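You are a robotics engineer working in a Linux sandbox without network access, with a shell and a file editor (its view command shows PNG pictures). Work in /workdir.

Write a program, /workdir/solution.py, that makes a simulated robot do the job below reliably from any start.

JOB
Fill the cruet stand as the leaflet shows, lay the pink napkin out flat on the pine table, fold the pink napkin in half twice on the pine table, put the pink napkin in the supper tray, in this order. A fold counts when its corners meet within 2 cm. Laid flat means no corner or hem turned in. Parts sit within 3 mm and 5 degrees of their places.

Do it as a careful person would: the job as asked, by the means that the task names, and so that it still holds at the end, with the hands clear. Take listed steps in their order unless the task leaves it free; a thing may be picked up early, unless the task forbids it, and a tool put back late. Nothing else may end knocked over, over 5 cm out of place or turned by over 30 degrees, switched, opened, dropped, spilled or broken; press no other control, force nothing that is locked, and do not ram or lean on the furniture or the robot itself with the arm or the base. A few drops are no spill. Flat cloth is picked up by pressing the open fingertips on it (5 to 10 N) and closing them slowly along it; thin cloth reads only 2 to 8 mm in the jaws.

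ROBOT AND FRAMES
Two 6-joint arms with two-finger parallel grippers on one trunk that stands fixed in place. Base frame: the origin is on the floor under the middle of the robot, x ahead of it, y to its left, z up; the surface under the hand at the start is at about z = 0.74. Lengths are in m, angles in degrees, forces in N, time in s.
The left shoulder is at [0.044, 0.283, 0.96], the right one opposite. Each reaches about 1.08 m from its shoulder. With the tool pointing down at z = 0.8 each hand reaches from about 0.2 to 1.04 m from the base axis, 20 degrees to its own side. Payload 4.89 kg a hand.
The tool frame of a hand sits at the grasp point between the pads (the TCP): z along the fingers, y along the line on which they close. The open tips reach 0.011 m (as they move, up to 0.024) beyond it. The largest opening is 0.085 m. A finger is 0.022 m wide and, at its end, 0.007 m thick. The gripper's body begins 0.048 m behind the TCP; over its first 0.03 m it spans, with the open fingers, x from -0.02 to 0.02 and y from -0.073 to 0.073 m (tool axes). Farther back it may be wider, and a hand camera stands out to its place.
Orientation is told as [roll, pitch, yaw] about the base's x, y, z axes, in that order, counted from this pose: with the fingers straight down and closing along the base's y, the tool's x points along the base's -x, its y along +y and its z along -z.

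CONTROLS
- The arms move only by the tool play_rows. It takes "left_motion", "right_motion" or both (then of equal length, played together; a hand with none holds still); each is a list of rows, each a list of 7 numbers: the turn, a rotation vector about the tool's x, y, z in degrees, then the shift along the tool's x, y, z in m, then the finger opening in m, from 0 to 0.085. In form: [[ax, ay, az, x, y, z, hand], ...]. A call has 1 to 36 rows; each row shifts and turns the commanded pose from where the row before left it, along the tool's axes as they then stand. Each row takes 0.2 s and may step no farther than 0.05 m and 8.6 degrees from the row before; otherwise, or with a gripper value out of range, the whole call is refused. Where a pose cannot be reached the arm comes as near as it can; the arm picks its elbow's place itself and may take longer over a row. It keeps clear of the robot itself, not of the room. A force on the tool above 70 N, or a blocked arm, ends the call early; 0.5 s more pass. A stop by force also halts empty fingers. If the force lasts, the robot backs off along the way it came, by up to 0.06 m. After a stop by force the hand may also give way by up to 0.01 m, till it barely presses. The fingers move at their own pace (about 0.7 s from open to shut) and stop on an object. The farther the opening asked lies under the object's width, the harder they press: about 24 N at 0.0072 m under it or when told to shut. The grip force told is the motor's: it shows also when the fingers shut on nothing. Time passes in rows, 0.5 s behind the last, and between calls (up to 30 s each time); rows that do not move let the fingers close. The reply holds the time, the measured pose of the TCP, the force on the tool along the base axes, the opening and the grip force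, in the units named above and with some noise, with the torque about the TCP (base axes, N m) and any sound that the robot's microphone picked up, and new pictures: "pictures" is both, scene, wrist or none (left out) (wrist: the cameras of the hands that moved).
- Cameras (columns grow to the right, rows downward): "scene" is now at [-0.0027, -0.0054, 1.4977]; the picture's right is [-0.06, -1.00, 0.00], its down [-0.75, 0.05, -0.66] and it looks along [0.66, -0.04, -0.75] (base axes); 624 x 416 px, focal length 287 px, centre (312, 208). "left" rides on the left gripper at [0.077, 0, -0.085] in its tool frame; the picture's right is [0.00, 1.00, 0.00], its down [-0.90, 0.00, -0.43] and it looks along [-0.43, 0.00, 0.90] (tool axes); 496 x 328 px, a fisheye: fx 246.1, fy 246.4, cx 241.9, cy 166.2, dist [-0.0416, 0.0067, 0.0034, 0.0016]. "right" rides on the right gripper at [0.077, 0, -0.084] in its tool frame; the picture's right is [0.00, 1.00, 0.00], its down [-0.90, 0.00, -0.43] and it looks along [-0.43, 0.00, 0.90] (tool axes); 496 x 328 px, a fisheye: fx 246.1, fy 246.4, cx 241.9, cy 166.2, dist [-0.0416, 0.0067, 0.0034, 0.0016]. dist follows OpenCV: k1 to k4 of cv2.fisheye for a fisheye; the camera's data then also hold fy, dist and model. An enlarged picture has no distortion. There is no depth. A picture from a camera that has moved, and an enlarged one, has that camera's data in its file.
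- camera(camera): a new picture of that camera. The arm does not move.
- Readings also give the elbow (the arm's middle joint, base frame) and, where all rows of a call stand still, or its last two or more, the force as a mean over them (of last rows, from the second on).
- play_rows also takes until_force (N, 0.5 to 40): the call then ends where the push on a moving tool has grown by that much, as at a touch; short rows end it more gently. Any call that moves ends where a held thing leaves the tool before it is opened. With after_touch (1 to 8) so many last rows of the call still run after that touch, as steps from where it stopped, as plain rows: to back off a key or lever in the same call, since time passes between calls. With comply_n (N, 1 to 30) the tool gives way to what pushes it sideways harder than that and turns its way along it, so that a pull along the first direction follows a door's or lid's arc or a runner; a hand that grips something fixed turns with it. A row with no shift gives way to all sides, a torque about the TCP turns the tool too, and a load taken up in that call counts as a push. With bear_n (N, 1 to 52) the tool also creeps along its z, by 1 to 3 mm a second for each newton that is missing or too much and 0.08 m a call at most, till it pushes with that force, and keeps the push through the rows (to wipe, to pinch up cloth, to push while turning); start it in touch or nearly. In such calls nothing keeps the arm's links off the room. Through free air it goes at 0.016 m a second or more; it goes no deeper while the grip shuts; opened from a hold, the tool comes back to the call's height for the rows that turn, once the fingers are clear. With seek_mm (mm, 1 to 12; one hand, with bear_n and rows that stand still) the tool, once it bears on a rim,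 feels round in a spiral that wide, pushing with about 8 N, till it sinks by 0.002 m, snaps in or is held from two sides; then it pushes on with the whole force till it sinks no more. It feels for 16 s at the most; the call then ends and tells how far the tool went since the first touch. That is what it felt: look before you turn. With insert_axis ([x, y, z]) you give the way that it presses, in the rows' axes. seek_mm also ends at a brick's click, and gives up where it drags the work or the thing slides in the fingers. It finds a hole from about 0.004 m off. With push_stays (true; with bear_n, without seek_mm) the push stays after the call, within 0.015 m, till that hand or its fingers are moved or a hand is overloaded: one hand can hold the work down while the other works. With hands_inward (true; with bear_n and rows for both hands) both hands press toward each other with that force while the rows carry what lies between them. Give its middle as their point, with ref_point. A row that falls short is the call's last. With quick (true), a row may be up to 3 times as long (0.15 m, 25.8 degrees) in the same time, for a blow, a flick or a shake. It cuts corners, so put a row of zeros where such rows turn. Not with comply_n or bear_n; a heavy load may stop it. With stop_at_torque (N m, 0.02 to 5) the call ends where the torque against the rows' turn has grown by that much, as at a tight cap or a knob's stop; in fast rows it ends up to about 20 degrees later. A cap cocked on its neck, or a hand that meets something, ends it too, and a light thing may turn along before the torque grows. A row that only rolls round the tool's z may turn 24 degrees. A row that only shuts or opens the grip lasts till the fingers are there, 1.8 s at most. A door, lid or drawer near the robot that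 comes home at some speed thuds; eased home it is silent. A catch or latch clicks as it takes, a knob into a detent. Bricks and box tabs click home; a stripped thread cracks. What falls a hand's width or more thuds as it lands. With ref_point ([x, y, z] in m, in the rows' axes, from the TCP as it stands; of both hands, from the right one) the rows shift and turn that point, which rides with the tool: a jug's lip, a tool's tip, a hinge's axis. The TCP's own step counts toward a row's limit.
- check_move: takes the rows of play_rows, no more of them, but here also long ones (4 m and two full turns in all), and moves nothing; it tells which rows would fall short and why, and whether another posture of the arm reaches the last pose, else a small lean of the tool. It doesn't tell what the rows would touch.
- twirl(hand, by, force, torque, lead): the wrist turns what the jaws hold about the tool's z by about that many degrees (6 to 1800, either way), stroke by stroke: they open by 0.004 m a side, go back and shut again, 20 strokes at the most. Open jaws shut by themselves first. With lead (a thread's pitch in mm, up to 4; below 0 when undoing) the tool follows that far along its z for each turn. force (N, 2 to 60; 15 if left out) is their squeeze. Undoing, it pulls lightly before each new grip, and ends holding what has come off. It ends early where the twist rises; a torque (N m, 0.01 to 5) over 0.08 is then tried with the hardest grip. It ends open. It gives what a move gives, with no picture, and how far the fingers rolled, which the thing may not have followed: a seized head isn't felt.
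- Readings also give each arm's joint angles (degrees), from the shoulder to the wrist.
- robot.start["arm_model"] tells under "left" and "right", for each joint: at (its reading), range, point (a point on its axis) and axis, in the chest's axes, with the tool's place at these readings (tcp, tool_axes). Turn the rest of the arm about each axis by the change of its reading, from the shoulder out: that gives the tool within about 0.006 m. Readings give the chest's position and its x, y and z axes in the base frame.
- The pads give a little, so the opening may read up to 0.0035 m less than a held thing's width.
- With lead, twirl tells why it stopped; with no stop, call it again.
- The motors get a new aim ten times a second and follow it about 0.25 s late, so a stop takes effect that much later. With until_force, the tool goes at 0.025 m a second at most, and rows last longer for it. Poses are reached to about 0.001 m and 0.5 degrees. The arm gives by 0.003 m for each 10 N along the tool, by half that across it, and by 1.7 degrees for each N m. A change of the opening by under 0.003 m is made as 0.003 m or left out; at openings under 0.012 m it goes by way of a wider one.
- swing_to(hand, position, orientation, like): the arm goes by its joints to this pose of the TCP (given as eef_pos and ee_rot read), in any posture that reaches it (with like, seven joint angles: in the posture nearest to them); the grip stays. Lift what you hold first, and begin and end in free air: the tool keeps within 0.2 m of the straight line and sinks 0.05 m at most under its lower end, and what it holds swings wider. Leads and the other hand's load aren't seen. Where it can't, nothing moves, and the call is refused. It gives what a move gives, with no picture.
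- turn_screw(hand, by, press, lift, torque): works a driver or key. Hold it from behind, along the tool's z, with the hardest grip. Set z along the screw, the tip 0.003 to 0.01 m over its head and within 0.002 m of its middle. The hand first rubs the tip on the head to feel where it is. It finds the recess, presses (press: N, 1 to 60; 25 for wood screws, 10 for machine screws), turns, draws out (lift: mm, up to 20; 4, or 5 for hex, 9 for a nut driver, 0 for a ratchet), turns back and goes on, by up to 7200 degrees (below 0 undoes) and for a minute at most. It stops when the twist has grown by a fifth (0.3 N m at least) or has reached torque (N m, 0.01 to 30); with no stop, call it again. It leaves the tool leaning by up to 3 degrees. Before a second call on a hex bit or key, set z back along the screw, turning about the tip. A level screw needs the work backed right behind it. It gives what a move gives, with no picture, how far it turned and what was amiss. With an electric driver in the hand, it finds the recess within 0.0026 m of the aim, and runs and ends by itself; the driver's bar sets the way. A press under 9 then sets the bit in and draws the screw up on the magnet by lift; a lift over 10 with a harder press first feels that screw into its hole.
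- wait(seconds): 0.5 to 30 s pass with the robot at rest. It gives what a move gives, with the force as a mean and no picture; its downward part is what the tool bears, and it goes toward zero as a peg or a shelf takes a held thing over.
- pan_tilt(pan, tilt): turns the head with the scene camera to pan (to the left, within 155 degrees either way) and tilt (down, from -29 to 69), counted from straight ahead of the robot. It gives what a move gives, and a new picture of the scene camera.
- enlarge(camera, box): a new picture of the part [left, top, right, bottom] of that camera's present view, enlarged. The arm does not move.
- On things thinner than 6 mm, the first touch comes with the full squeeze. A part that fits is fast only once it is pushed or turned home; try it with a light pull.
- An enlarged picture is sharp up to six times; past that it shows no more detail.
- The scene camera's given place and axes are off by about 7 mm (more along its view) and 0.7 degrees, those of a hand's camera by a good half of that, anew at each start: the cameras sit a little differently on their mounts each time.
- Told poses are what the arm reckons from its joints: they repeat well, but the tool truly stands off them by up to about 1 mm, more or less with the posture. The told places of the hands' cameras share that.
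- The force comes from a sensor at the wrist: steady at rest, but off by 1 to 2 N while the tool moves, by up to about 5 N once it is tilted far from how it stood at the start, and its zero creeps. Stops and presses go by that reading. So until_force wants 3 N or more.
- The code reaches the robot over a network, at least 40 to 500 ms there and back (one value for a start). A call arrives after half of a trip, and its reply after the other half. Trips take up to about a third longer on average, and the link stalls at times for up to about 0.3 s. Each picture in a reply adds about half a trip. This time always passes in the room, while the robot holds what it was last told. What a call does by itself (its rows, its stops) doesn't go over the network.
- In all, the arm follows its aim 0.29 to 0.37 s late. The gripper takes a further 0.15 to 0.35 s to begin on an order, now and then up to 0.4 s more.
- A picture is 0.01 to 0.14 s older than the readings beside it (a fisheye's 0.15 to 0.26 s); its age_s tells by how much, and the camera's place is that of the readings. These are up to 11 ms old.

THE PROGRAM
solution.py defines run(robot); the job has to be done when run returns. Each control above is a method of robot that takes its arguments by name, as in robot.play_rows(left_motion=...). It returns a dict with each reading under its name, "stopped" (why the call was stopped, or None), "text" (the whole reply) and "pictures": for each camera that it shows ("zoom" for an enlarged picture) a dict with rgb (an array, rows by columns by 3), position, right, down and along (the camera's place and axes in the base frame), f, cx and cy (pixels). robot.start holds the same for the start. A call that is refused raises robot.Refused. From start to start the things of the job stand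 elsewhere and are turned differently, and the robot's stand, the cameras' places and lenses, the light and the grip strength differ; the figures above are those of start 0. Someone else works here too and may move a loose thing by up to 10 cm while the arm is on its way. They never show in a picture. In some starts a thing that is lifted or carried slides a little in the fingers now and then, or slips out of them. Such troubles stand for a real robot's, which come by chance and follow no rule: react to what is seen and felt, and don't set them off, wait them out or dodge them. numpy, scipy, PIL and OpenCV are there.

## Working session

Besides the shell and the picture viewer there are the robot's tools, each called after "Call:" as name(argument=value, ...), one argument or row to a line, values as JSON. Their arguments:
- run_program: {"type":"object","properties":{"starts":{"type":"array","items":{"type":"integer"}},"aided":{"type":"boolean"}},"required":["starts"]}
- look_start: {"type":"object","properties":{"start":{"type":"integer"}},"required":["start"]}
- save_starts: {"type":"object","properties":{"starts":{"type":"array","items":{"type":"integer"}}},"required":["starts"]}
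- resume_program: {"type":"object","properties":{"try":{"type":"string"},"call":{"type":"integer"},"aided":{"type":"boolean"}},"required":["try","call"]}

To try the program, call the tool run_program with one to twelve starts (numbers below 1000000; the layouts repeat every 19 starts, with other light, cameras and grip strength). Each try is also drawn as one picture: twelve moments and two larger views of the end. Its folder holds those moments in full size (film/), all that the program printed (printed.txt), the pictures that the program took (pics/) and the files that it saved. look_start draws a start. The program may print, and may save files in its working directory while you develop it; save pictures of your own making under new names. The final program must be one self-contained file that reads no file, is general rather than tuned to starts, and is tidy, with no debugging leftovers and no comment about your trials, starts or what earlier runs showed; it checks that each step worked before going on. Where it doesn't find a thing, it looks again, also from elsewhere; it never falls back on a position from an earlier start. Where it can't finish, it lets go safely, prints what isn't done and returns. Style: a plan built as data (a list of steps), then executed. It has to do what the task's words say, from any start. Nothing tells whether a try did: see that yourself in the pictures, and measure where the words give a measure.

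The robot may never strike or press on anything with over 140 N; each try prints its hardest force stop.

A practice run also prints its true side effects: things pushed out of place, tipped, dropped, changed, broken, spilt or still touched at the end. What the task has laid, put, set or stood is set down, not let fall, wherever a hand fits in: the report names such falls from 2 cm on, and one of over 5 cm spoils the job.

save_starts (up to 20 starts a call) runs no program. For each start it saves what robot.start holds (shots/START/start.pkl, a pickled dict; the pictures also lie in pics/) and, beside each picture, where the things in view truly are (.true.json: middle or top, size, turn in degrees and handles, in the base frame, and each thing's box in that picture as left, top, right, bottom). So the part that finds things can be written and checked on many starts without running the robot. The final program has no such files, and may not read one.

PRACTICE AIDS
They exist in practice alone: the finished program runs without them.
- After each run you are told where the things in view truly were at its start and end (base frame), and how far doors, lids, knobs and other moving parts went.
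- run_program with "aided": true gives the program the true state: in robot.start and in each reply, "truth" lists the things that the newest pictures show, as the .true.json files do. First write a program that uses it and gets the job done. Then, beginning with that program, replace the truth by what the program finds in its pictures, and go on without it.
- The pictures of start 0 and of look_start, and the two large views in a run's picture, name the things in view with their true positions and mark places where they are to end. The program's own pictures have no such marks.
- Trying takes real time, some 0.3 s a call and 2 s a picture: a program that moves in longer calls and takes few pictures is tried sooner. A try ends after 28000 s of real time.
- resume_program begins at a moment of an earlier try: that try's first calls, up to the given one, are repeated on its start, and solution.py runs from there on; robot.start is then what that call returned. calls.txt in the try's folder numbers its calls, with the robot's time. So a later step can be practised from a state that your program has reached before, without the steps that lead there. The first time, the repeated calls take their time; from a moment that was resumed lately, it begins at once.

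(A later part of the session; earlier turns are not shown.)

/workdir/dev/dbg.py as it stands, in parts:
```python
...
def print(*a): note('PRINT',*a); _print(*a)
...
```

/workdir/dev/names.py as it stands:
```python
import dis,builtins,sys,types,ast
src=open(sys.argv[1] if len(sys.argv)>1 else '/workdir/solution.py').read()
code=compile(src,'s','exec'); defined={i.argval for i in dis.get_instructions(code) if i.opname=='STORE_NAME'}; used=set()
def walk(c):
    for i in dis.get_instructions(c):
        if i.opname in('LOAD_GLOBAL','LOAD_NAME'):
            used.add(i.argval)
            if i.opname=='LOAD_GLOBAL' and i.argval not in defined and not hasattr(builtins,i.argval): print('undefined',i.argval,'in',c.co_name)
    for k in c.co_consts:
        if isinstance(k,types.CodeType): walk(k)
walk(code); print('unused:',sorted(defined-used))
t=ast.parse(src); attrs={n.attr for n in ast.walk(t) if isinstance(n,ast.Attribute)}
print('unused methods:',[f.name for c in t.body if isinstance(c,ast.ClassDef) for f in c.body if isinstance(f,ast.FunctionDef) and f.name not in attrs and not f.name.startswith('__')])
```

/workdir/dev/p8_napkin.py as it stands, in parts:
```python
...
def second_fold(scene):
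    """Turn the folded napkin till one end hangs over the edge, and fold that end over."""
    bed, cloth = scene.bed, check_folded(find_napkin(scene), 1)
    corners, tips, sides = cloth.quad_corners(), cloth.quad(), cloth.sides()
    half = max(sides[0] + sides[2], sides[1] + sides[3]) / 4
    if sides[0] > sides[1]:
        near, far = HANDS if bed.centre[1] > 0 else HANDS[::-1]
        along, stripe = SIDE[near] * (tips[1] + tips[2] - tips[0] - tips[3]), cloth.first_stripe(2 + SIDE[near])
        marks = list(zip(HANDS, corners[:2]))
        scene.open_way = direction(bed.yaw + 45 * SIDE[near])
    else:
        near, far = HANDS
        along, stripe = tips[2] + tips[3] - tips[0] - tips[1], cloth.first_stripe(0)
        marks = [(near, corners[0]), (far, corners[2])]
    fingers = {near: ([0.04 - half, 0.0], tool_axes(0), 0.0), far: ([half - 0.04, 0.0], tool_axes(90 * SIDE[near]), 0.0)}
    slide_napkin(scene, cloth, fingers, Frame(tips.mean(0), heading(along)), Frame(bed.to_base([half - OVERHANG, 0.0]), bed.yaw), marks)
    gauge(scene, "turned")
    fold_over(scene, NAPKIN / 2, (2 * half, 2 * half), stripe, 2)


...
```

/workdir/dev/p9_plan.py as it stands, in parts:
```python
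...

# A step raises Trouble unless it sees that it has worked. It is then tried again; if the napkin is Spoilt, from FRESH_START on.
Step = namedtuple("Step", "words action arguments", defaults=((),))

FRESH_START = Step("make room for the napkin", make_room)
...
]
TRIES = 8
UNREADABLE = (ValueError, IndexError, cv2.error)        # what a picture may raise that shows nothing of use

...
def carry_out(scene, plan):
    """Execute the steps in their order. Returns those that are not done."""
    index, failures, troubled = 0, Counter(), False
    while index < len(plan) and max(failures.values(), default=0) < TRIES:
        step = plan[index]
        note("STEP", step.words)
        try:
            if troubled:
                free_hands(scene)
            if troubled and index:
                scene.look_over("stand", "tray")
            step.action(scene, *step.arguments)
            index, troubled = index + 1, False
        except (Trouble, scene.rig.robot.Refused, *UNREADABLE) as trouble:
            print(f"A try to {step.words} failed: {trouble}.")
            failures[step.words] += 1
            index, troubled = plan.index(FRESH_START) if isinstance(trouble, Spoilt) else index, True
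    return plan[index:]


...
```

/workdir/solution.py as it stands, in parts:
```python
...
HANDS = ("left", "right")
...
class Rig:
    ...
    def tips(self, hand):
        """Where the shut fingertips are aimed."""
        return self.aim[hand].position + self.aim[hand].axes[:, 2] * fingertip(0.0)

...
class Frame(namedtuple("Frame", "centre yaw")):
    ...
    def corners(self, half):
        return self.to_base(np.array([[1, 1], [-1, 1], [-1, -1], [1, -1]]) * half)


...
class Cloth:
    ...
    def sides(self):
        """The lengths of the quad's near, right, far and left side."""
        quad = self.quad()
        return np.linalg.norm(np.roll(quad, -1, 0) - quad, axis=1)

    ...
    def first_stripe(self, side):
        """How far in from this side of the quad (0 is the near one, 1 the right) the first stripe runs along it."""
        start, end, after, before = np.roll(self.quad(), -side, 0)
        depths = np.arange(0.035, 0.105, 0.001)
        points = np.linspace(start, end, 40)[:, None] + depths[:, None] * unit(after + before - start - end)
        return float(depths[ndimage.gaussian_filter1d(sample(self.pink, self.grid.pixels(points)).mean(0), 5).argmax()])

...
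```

View /workdir/tmp/m.png

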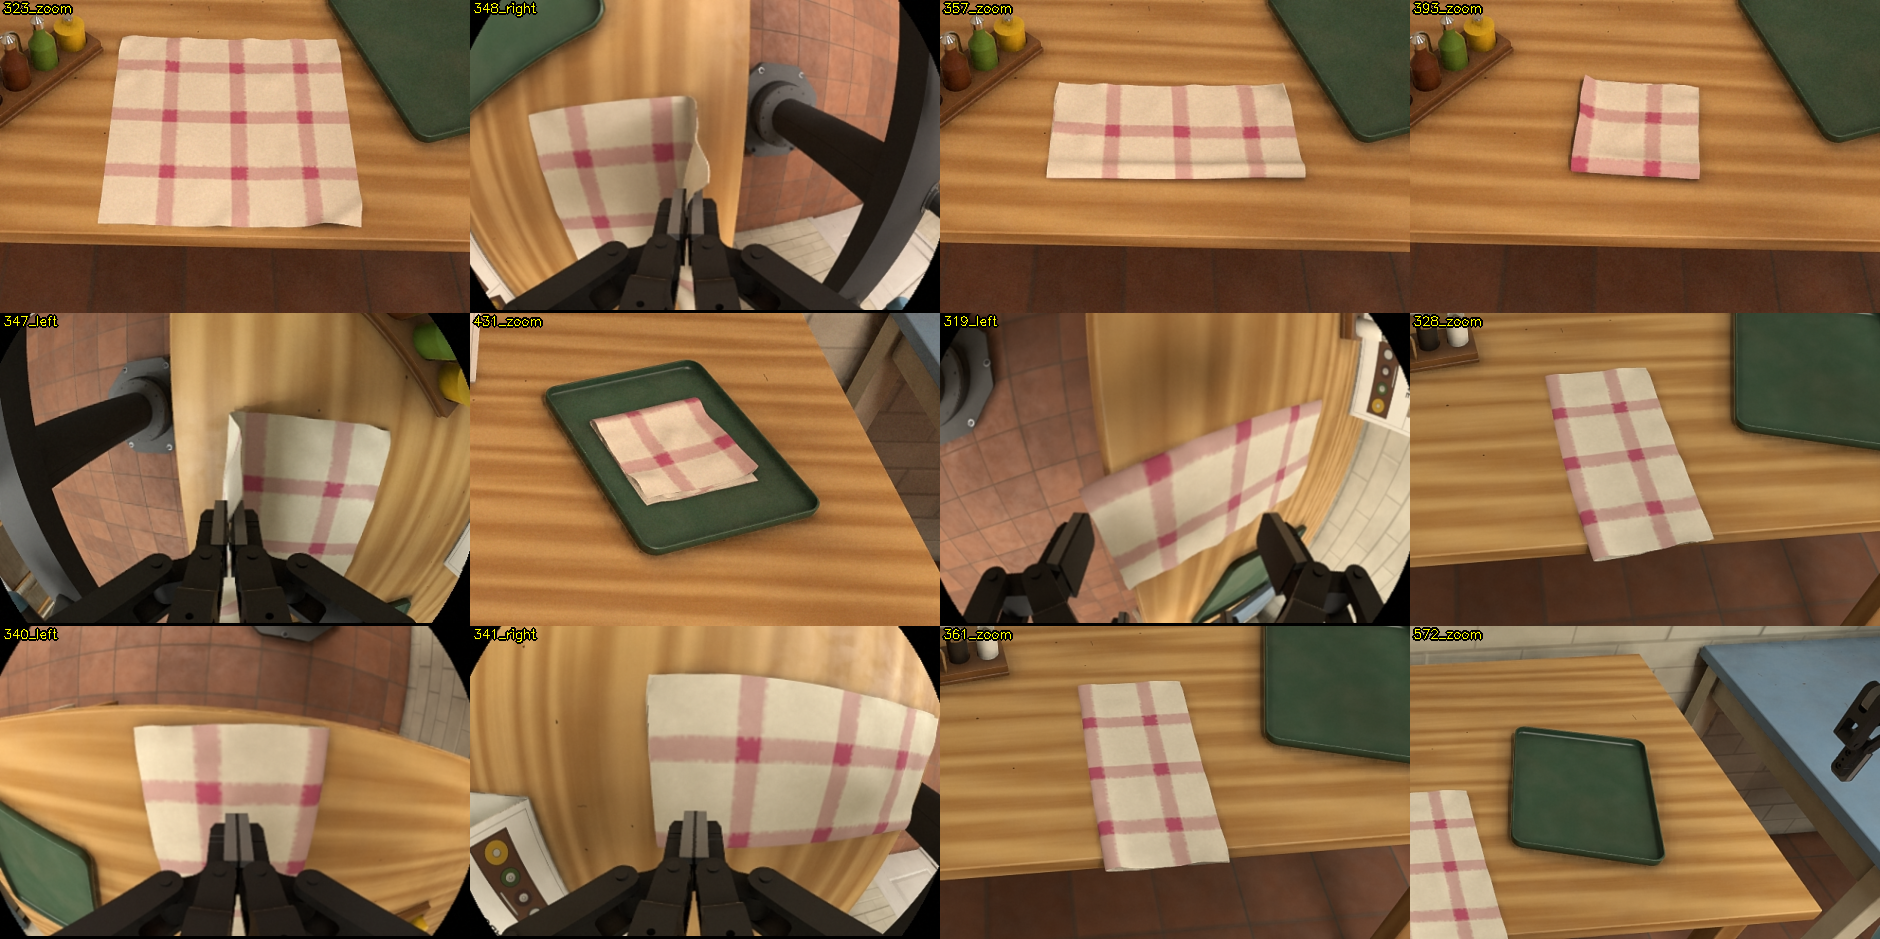

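```bash
cd /workdir && python3 - <<'E'
p='dev/p8_napkin.py'; s=open(p).read()
old='''    if sides[0] > sides[1]:
        near, far = HANDS if bed.centre[1] > 0 else HANDS[::-1]
'''
new='''    near, far = HANDS if bed.centre[1] > 0 else HANDS[::-1]
    if sides[0] > sides[1]:
'''
assert old in s; s=s.replace(old,new)
old='''        near, far = HANDS
        along, stripe = tips[2] + tips[3] - tips[0] - tips[1], cloth.first_stripe(0)
        marks = [(near, corners[0]), (far, corners[2])]
'''
new='''        along, stripe = tips[2] + tips[3] - tips[0] - tips[1], cloth.first_stripe(0)
        marks = list(zip((near, far), corners[HANDS.index(near)::2]))
'''
assert old in s; s=s.replace(old,new)
open(p,'w').write(s)
p='dev/p9_plan.py'; s=open(p).read()
old='''            index, troubled = plan.index(FRESH_START) if isinstance(trouble, Spoilt) else index, True
'''
new='''            afresh = isinstance(trouble, Spoilt) or failures[step.words] % PATIENCE == 0
            index, troubled = min(index, plan.index(FRESH_START)) if afresh else index, True
'''
assert old in s; s=s.replace(old,new)
s=s.replace("TRIES = 8\n","TRIES, PATIENCE = 8, 3\n")
old="# A step raises Trouble unless it sees that it has worked. It is then tried again; if the napkin is Spoilt, from FRESH_START on.\n"
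new=("# A step raises Trouble unless it sees that it has worked, and is then tried again. The work on the napkin goes back\n"
     "# to FRESH_START if the napkin is Spoilt, or each time that one of its steps has failed PATIENCE times.\n")
assert old in s; s=s.replace(old,new)
open(p,'w').write(s)
E
python3 dev/final.py && python3 dev/names.py && diff final_v4.py solution.py; grep -n "^HANDS\b\|^HANDS,\|^SIDE" solution.py; python3 -c "
import importlib.util as u; s=u.spec_from_file_location('s','solution.py'); m=u.module_from_spec(s); s.loader.exec_module(m); print(m.HANDS, len(m.PLAN))"; cp solution.py final_v5.py
```

```text
2489 lines; longest 140
unused: ['__doc__', 'run']
unused methods: []
2335a2336
>     near, far = HANDS if bed.centre[1] > 0 else HANDS[::-1]
2337d2337
<         near, far = HANDS if bed.centre[1] > 0 else HANDS[::-1]
2342d2341
<         near, far = HANDS
2344c2343
<         marks = [(near, corners[0]), (far, corners[2])]
---
>         marks = list(zip((near, far), corners[HANDS.index(near)::2]))
2426c2425,2426
< # A step raises Trouble unless it sees that it has worked. It is then tried again; if the napkin is Spoilt, from FRESH_START on.
---
> # A step raises Trouble unless it sees that it has worked, and is then tried again. The work on the napkin goes back
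> # to FRESH_START if the napkin is Spoilt, or each time that one of its steps has failed PATIENCE times.
2441c2441
< TRIES = 8
---
> TRIES, PATIENCE = 8, 3
2476c2476,2477
<             index, troubled = plan.index(FRESH_START) if isinstance(trouble, Spoilt) else index, True
---
>             afresh = isinstance(trouble, Spoilt) or failures[step.words] % PATIENCE == 0
>             index, troubled = min(index, plan.index(FRESH_START)) if afresh else index, True
16:HANDS = ("left", "right")
17:SIDE = {"left": 1, "right": -1}
('left', 'right') 14
```

Call:
run_program(
  starts=[237,238,239,240,241,242],
  aided=false,
)

```text
start 237: the program ran to its end; ended at 656 s after 359 calls; force stops 0; side effects: none; picture: runs/071_start237/film.png
truly, at the start (base frame, m): cruet stand middle [0.822, 0.24, 0.779], turned 72.0 degrees; salt pot middle [0.599, 0.257, 0.773], turned -67.0 degrees; pepper pot middle [0.619, 0.36, 0.773], turned 115.0 degrees; vinegar bottle middle [0.683, 0.481, 0.789], turned -63.0 degrees; oil bottle middle [0.626, 0.076, 0.789], turned 74.0 degrees; mustard pot middle [0.614, 0.437, 0.761], turned -121.0 degrees; mustard lid middle [0.504, 0.373, 0.753], turned -22.0 degrees; pink napkin middle [0.692, -0.045, 0.758], its own corners [[0.682, 0.04, 0.741], [0.766, -0.026, 0.741], [0.656, -0.159, 0.741], [0.554, -0.06, 0.741]], 27% lying open; pine table top [0.8, -0.02, 0.74], turned -90.0 degrees; supper tray top [0.772, -0.304, 0.744], turned -81.0 degrees; supper tray middle [0.772, -0.304, 0.749], turned -81.0 degrees
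truly, at the end (base frame, m): cruet stand middle [0.822, 0.24, 0.779], turned 72.0 degrees; salt pot middle [0.793, 0.145, 0.781], turned -65.0 degrees; pepper pot middle [0.807, 0.188, 0.781], turned 36.0 degrees; vinegar bottle middle [0.822, 0.234, 0.797], turned -73.0 degrees; oil bottle middle [0.838, 0.281, 0.797], turned 107.0 degrees; mustard pot middle [0.854, 0.33, 0.769], turned -81.0 degrees; mustard lid middle [0.854, 0.33, 0.796], turned 45.0 degrees; pink napkin middle [0.78, -0.3, 0.746], its own corners [[0.694, -0.243, 0.745], [0.697, -0.241, 0.747], [0.693, -0.244, 0.747], [0.697, -0.245, 0.746]], 26% lying open; pine table top [0.8, -0.02, 0.74], turned -90.0 degrees; supper tray top [0.776, -0.308, 0.744], turned -81.0 degrees
The job is done.

start 238: the program ran to its end; ended at 622 s after 367 calls; force stops 0; side effects: none; picture: runs/071_start238/film.png
truly, at the start (base frame, m): cruet stand middle [0.786, 0.172, 0.779], turned -93.0 degrees; salt pot middle [0.529, 0.266, 0.773], turned 67.0 degrees; pepper pot middle [0.682, 0.272, 0.773], turned 39.0 degrees; vinegar bottle middle [0.487, 0.14, 0.789], turned -157.0 degrees; oil bottle middle [0.584, 0.035, 0.789], turned 106.0 degrees; mustard pot middle [0.519, 0.354, 0.761], turned -43.0 degrees; mustard lid middle [0.499, 0.064, 0.753], turned -114.0 degrees; pink napkin middle [0.618, -0.11, 0.759], its own corners [[0.664, -0.044, 0.741], [0.677, -0.149, 0.741], [0.505, -0.168, 0.741], [0.518, -0.013, 0.741]], 29% lying open; pine table top [0.75, -0.07, 0.74], turned -90.0 degrees; supper tray top [0.736, -0.369, 0.744], turned -69.0 degrees; supper tray middle [0.736, -0.369, 0.749], turned -69.0 degrees; cruet leaflet middle [0.985, 0.164, 0.873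], turned -91.0 degrees
truly, at the end (base frame, m): cruet stand middle [0.786, 0.172, 0.779], turned -93.0 degrees; salt pot middle [0.787, 0.269, 0.781], turned 68.0 degrees; pepper pot middle [0.785, 0.225, 0.781], turned -31.0 degrees; vinegar bottle middle [0.782, 0.177, 0.797], turned -156.0 degrees; oil bottle middle [0.78, 0.127, 0.797], turned 156.0 degrees; mustard pot middle [0.777, 0.075, 0.769], turned 6.0 degrees; mustard lid middle [0.778, 0.075, 0.796], turned -34.0 degrees; pink napkin middle [0.74, -0.366, 0.747], its own corners [[0.643, -0.329, 0.745], [0.647, -0.323, 0.746], [0.643, -0.327, 0.746], [0.647, -0.329, 0.746]], 27% lying open; pine table top [0.75, -0.07, 0.74], turned -90.0 degrees; supper tray top [0.741, -0.368, 0.744], turned -69.0 degrees
A try to lay the napkin out flat failed: the napkin's corner is not where it was.
The job is done.

start 239: the program ran to its end; ended at 652 s after 332 calls; force stops 0; side effects: none; picture: runs/071_start239/film.png
truly, at the start (base frame, m): cruet stand middle [0.73, 0.506, 0.779], turned 11.0 degrees; salt pot middle [0.561, 0.293, 0.773], turned 1.0 degrees; pepper pot middle [0.511, 0.41, 0.773], turned -54.0 degrees; vinegar bottle middle [0.501, 0.172, 0.789], turned 53.0 degrees; oil bottle middle [0.502, 0.473, 0.789], turned -106.0 degrees; mustard pot middle [0.772, 0.365, 0.761], turned 79.0 degrees; mustard lid middle [0.595, 0.13, 0.753], turned 17.0 degrees; pink napkin middle [0.678, 0.022, 0.758], its own corners [[0.676, 0.105, 0.741], [0.752, 0.014, 0.741], [0.7, -0.103, 0.741], [0.538, 0.028, 0.741]], 29% lying open; pine table top [0.8, 0.03, 0.74], turned -90.0 degrees; supper tray top [0.69, -0.359, 0.744], turned -109.0 degrees; supper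 tray middle [0.69, -0.359, 0.749], turned -109.0 degrees
truly, at the end (base frame, m): cruet stand middle [0.73, 0.506, 0.779], turned 11.0 degrees; salt pot middle [0.634, 0.485, 0.781], turned 1.0 degrees; pepper pot middle [0.678, 0.493, 0.781], turned -104.0 degrees; vinegar bottle middle [0.726, 0.501, 0.797], turned -17.0 degrees; oil bottle middle [0.773, 0.512, 0.797], turned -136.0 degrees; mustard pot middle [0.824, 0.52, 0.769], turned 78.0 degrees; mustard lid middle [0.824, 0.52, 0.796], turned 26.0 degrees; pink napkin middle [0.695, -0.351, 0.747], its own corners [[0.644, -0.261, 0.745], [0.646, -0.261, 0.749], [0.64, -0.261, 0.746], [0.646, -0.264, 0.746]], 26% lying open; pine table top [0.8, 0.03, 0.74], turned -90.0 degrees; supper tray top [0.69, -0.359, 0.744], turned -109.0 degrees
The job is done.

start 240: the program ran to its end; ended at 961 s after 546 calls; force stops 0; side effects: none; picture: runs/071_start240/film.png
truly, at the start (base frame, m): cruet stand middle [0.866, 0.33, 0.779], turned -87.0 degrees; salt pot middle [0.517, 0.386, 0.773], turned 47.0 degrees; pepper pot middle [0.494, 0.29, 0.773], turned 113.0 degrees; vinegar bottle middle [0.644, 0.221, 0.789], turned 23.0 degrees; oil bottle middle [0.587, 0.585, 0.789], turned 160.0 degrees; mustard pot middle [0.767, 0.506, 0.761], turned 52.0 degrees; mustard lid middle [0.724, 0.339, 0.753], turned 99.0 degrees; pink napkin middle [0.632, 0.04, 0.757], its own corners [[0.674, 0.115, 0.741], [0.702, 0.002, 0.741], [0.546, -0.038, 0.741], [0.516, 0.092, 0.743]], 26% lying open; pine table top [0.8, 0.08, 0.74], turned -90.0 degrees; supper tray top [0.64, -0.258, 0.744], turned -90.0 degrees; supper tray middle [0.64, -0.258, 0.749], turned -90.0 degrees
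truly, at the end (base frame, m): cruet stand middle [0.866, 0.33, 0.779], turned -87.0 degrees; salt pot middle [0.857, 0.428, 0.781], turned 46.0 degrees; pepper pot middle [0.859, 0.384, 0.781], turned 53.0 degrees; vinegar bottle middle [0.862, 0.335, 0.797], turned 23.0 degrees; oil bottle middle [0.866, 0.284, 0.797], turned -150.0 degrees; mustard pot middle [0.867, 0.235, 0.769], turned 0.0 degrees; mustard lid middle [0.867, 0.236, 0.796], turned 19.0 degrees; pink napkin middle [0.635, -0.257, 0.747], its own corners [[0.568, -0.175, 0.745], [0.573, -0.177, 0.746], [0.567, -0.179, 0.748], [0.566, -0.182, 0.749]], 26% lying open; pine table top [0.8, 0.08, 0.74], turned -90.0 degrees; supper tray top [0.64, -0.258, 0.744], turned -90.0 degrees
A try to fold the napkin in half failed: a corner of the fold is turned in.
The job is done.

start 241: the program ran to its end; ended at 1297 s after 666 calls; force stops 0; side effects: none; picture: runs/071_start241/film.png
truly, at the start (base frame, m): cruet stand middle [0.74, 0.368, 0.779], turned 32.0 degrees; salt pot middle [0.658, 0.21, 0.773], turned -3.0 degrees; pepper pot middle [0.473, 0.244, 0.773], turned -36.0 degrees; vinegar bottle middle [0.572, 0.472, 0.789], turned -13.0 degrees; oil bottle middle [0.463, 0.382, 0.789], turned -51.0 degrees; mustard pot middle [0.466, 0.123, 0.761], turned 125.0 degrees; mustard lid middle [0.572, 0.126, 0.753], turned 80.0 degrees; pink napkin middle [0.629, -0.057, 0.759], its own corners [[0.625, 0.011, 0.746], [0.701, -0.057, 0.741], [0.617, -0.174, 0.741], [0.5, -0.049, 0.741]], 27% lying open; pine table top [0.75, -0.07, 0.74], turned -90.0 degrees; supper tray top [0.714, -0.387, 0.744], turned -94.0 degrees; cruet leaflet middle [0.904, 0.001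, 0.873], turned -78.0 degrees; supper tray middle [0.714, -0.387, 0.749], turned -94.0 degrees
truly, at the end (base frame, m): cruet stand middle [0.741, 0.367, 0.779], turned 31.0 degrees; salt pot middle [0.659, 0.314, 0.781], turned -5.0 degrees; pepper pot middle [0.698, 0.336, 0.781], turned 7.0 degrees; vinegar bottle middle [0.738, 0.361, 0.797], turned -63.0 degrees; oil bottle middle [0.781, 0.387, 0.797], turned -45.0 degrees; mustard pot middle [0.824, 0.415, 0.769], turned 125.0 degrees; mustard lid middle [0.824, 0.415, 0.796], turned 111.0 degrees; pink napkin middle [0.735, -0.39, 0.747], its own corners [[0.666, -0.311, 0.745], [0.671, -0.312, 0.752], [0.668, -0.313, 0.752], [0.669, -0.318, 0.746]], 26% lying open; pine table top [0.75, -0.07, 0.74], turned -90.0 degrees; supper tray top [0.73, -0.393, 0.744], turned -97.0 degrees
A try to set the pepper pot in its place in the cruet stand failed: the pepper pot does not go into its place.
A try to set the oil bottle in its place in the cruet stand failed: the oil bottle does not go into its place.
A try to fold the napkin in half again failed: the napkin's end is doubled in the fingers.
A try to lay the napkin out flat failed: the left hand does not hold the napkin.
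The job is done.

start 242: the program ran to its end; ended at 570 s after 333 calls; force stops 0; side effects: none; picture: runs/071_start242/film.png
truly, at the start (base frame, m): cruet stand middle [0.832, 0.41, 0.779], turned -97.0 degrees; salt pot middle [0.576, 0.492, 0.773], turned 70.0 degrees; pepper pot middle [0.611, 0.146, 0.773], turned 166.0 degrees; vinegar bottle middle [0.679, 0.576, 0.789], turned -28.0 degrees; oil bottle middle [0.641, 0.448, 0.789], turned -58.0 degrees; mustard pot middle [0.675, 0.352, 0.761], turned -14.0 degrees; mustard lid middle [0.679, 0.232, 0.753], turned 19.0 degrees; pink napkin middle [0.682, -0.047, 0.756], its own corners [[0.701, 0.04, 0.741], [0.745, -0.08, 0.741], [0.645, -0.164, 0.741], [0.554, -0.008, 0.741]], 28% lying open; pine table top [0.8, 0.03, 0.74], turned -90.0 degrees; supper tray top [0.741, -0.358, 0.744], turned -108.0 degrees; supper tray middle [0.741, -0.358, 0.749], turned -108.0 degrees
truly, at the end (base frame, m): cruet stand middle [0.831, 0.41, 0.779], turned -97.0 degrees; salt pot middle [0.84, 0.508, 0.781], turned 70.0 degrees; pepper pot middle [0.834, 0.465, 0.781], turned 96.0 degrees; vinegar bottle middle [0.829, 0.415, 0.797], turned -28.0 degrees; oil bottle middle [0.822, 0.365, 0.797], turned -19.0 degrees; mustard pot middle [0.817, 0.315, 0.769], turned 35.0 degrees; mustard lid middle [0.818, 0.315, 0.796], turned 104.0 degrees; pink napkin middle [0.741, -0.357, 0.747], its own corners [[0.696, -0.265, 0.75], [0.691, -0.267, 0.745], [0.692, -0.266, 0.746], [0.705, -0.265, 0.75]], 26% lying open; pine table top [0.8, 0.03, 0.74], turned -90.0 degrees; supper tray top [0.741, -0.358, 0.744], turned -108.0 degrees
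The job is done.
```

```bash
cd /workdir && cmp solution.py final_v5.py && echo same && python3 - <<'E'
import numpy as np, itertools
C={237:[[0.694, -0.243, 0.745], [0.697, -0.241, 0.747], [0.693, -0.244, 0.747], [0.697, -0.245, 0.746]],
238:[[0.643, -0.329, 0.745], [0.647, -0.323, 0.746], [0.643, -0.327, 0.746], [0.647, -0.329, 0.746]],
239:[[0.644, -0.261, 0.745], [0.646, -0.261, 0.749], [0.64, -0.261, 0.746], [0.646, -0.264, 0.746]],
240:[[0.568, -0.175, 0.745], [0.573, -0.177, 0.746], [0.567, -0.179, 0.748], [0.566, -0.182, 0.749]],
241:[[0.666, -0.311, 0.745], [0.671, -0.312, 0.752], [0.668, -0.313, 0.752], [0.669, -0.318, 0.746]],
242:[[0.696, -0.265, 0.75], [0.691, -0.267, 0.745], [0.692, -0.266, 0.746], [0.705, -0.265, 0.75]]}
for s,c in C.items():
    c=np.array(c); print(s, round(1000*max(np.linalg.norm(a-b) for a,b in itertools.combinations(c,2)),1))
E
```

```text
same
237 5.0
238 7.3
239 6.7
240 9.1
241 8.7
242 15.0
```

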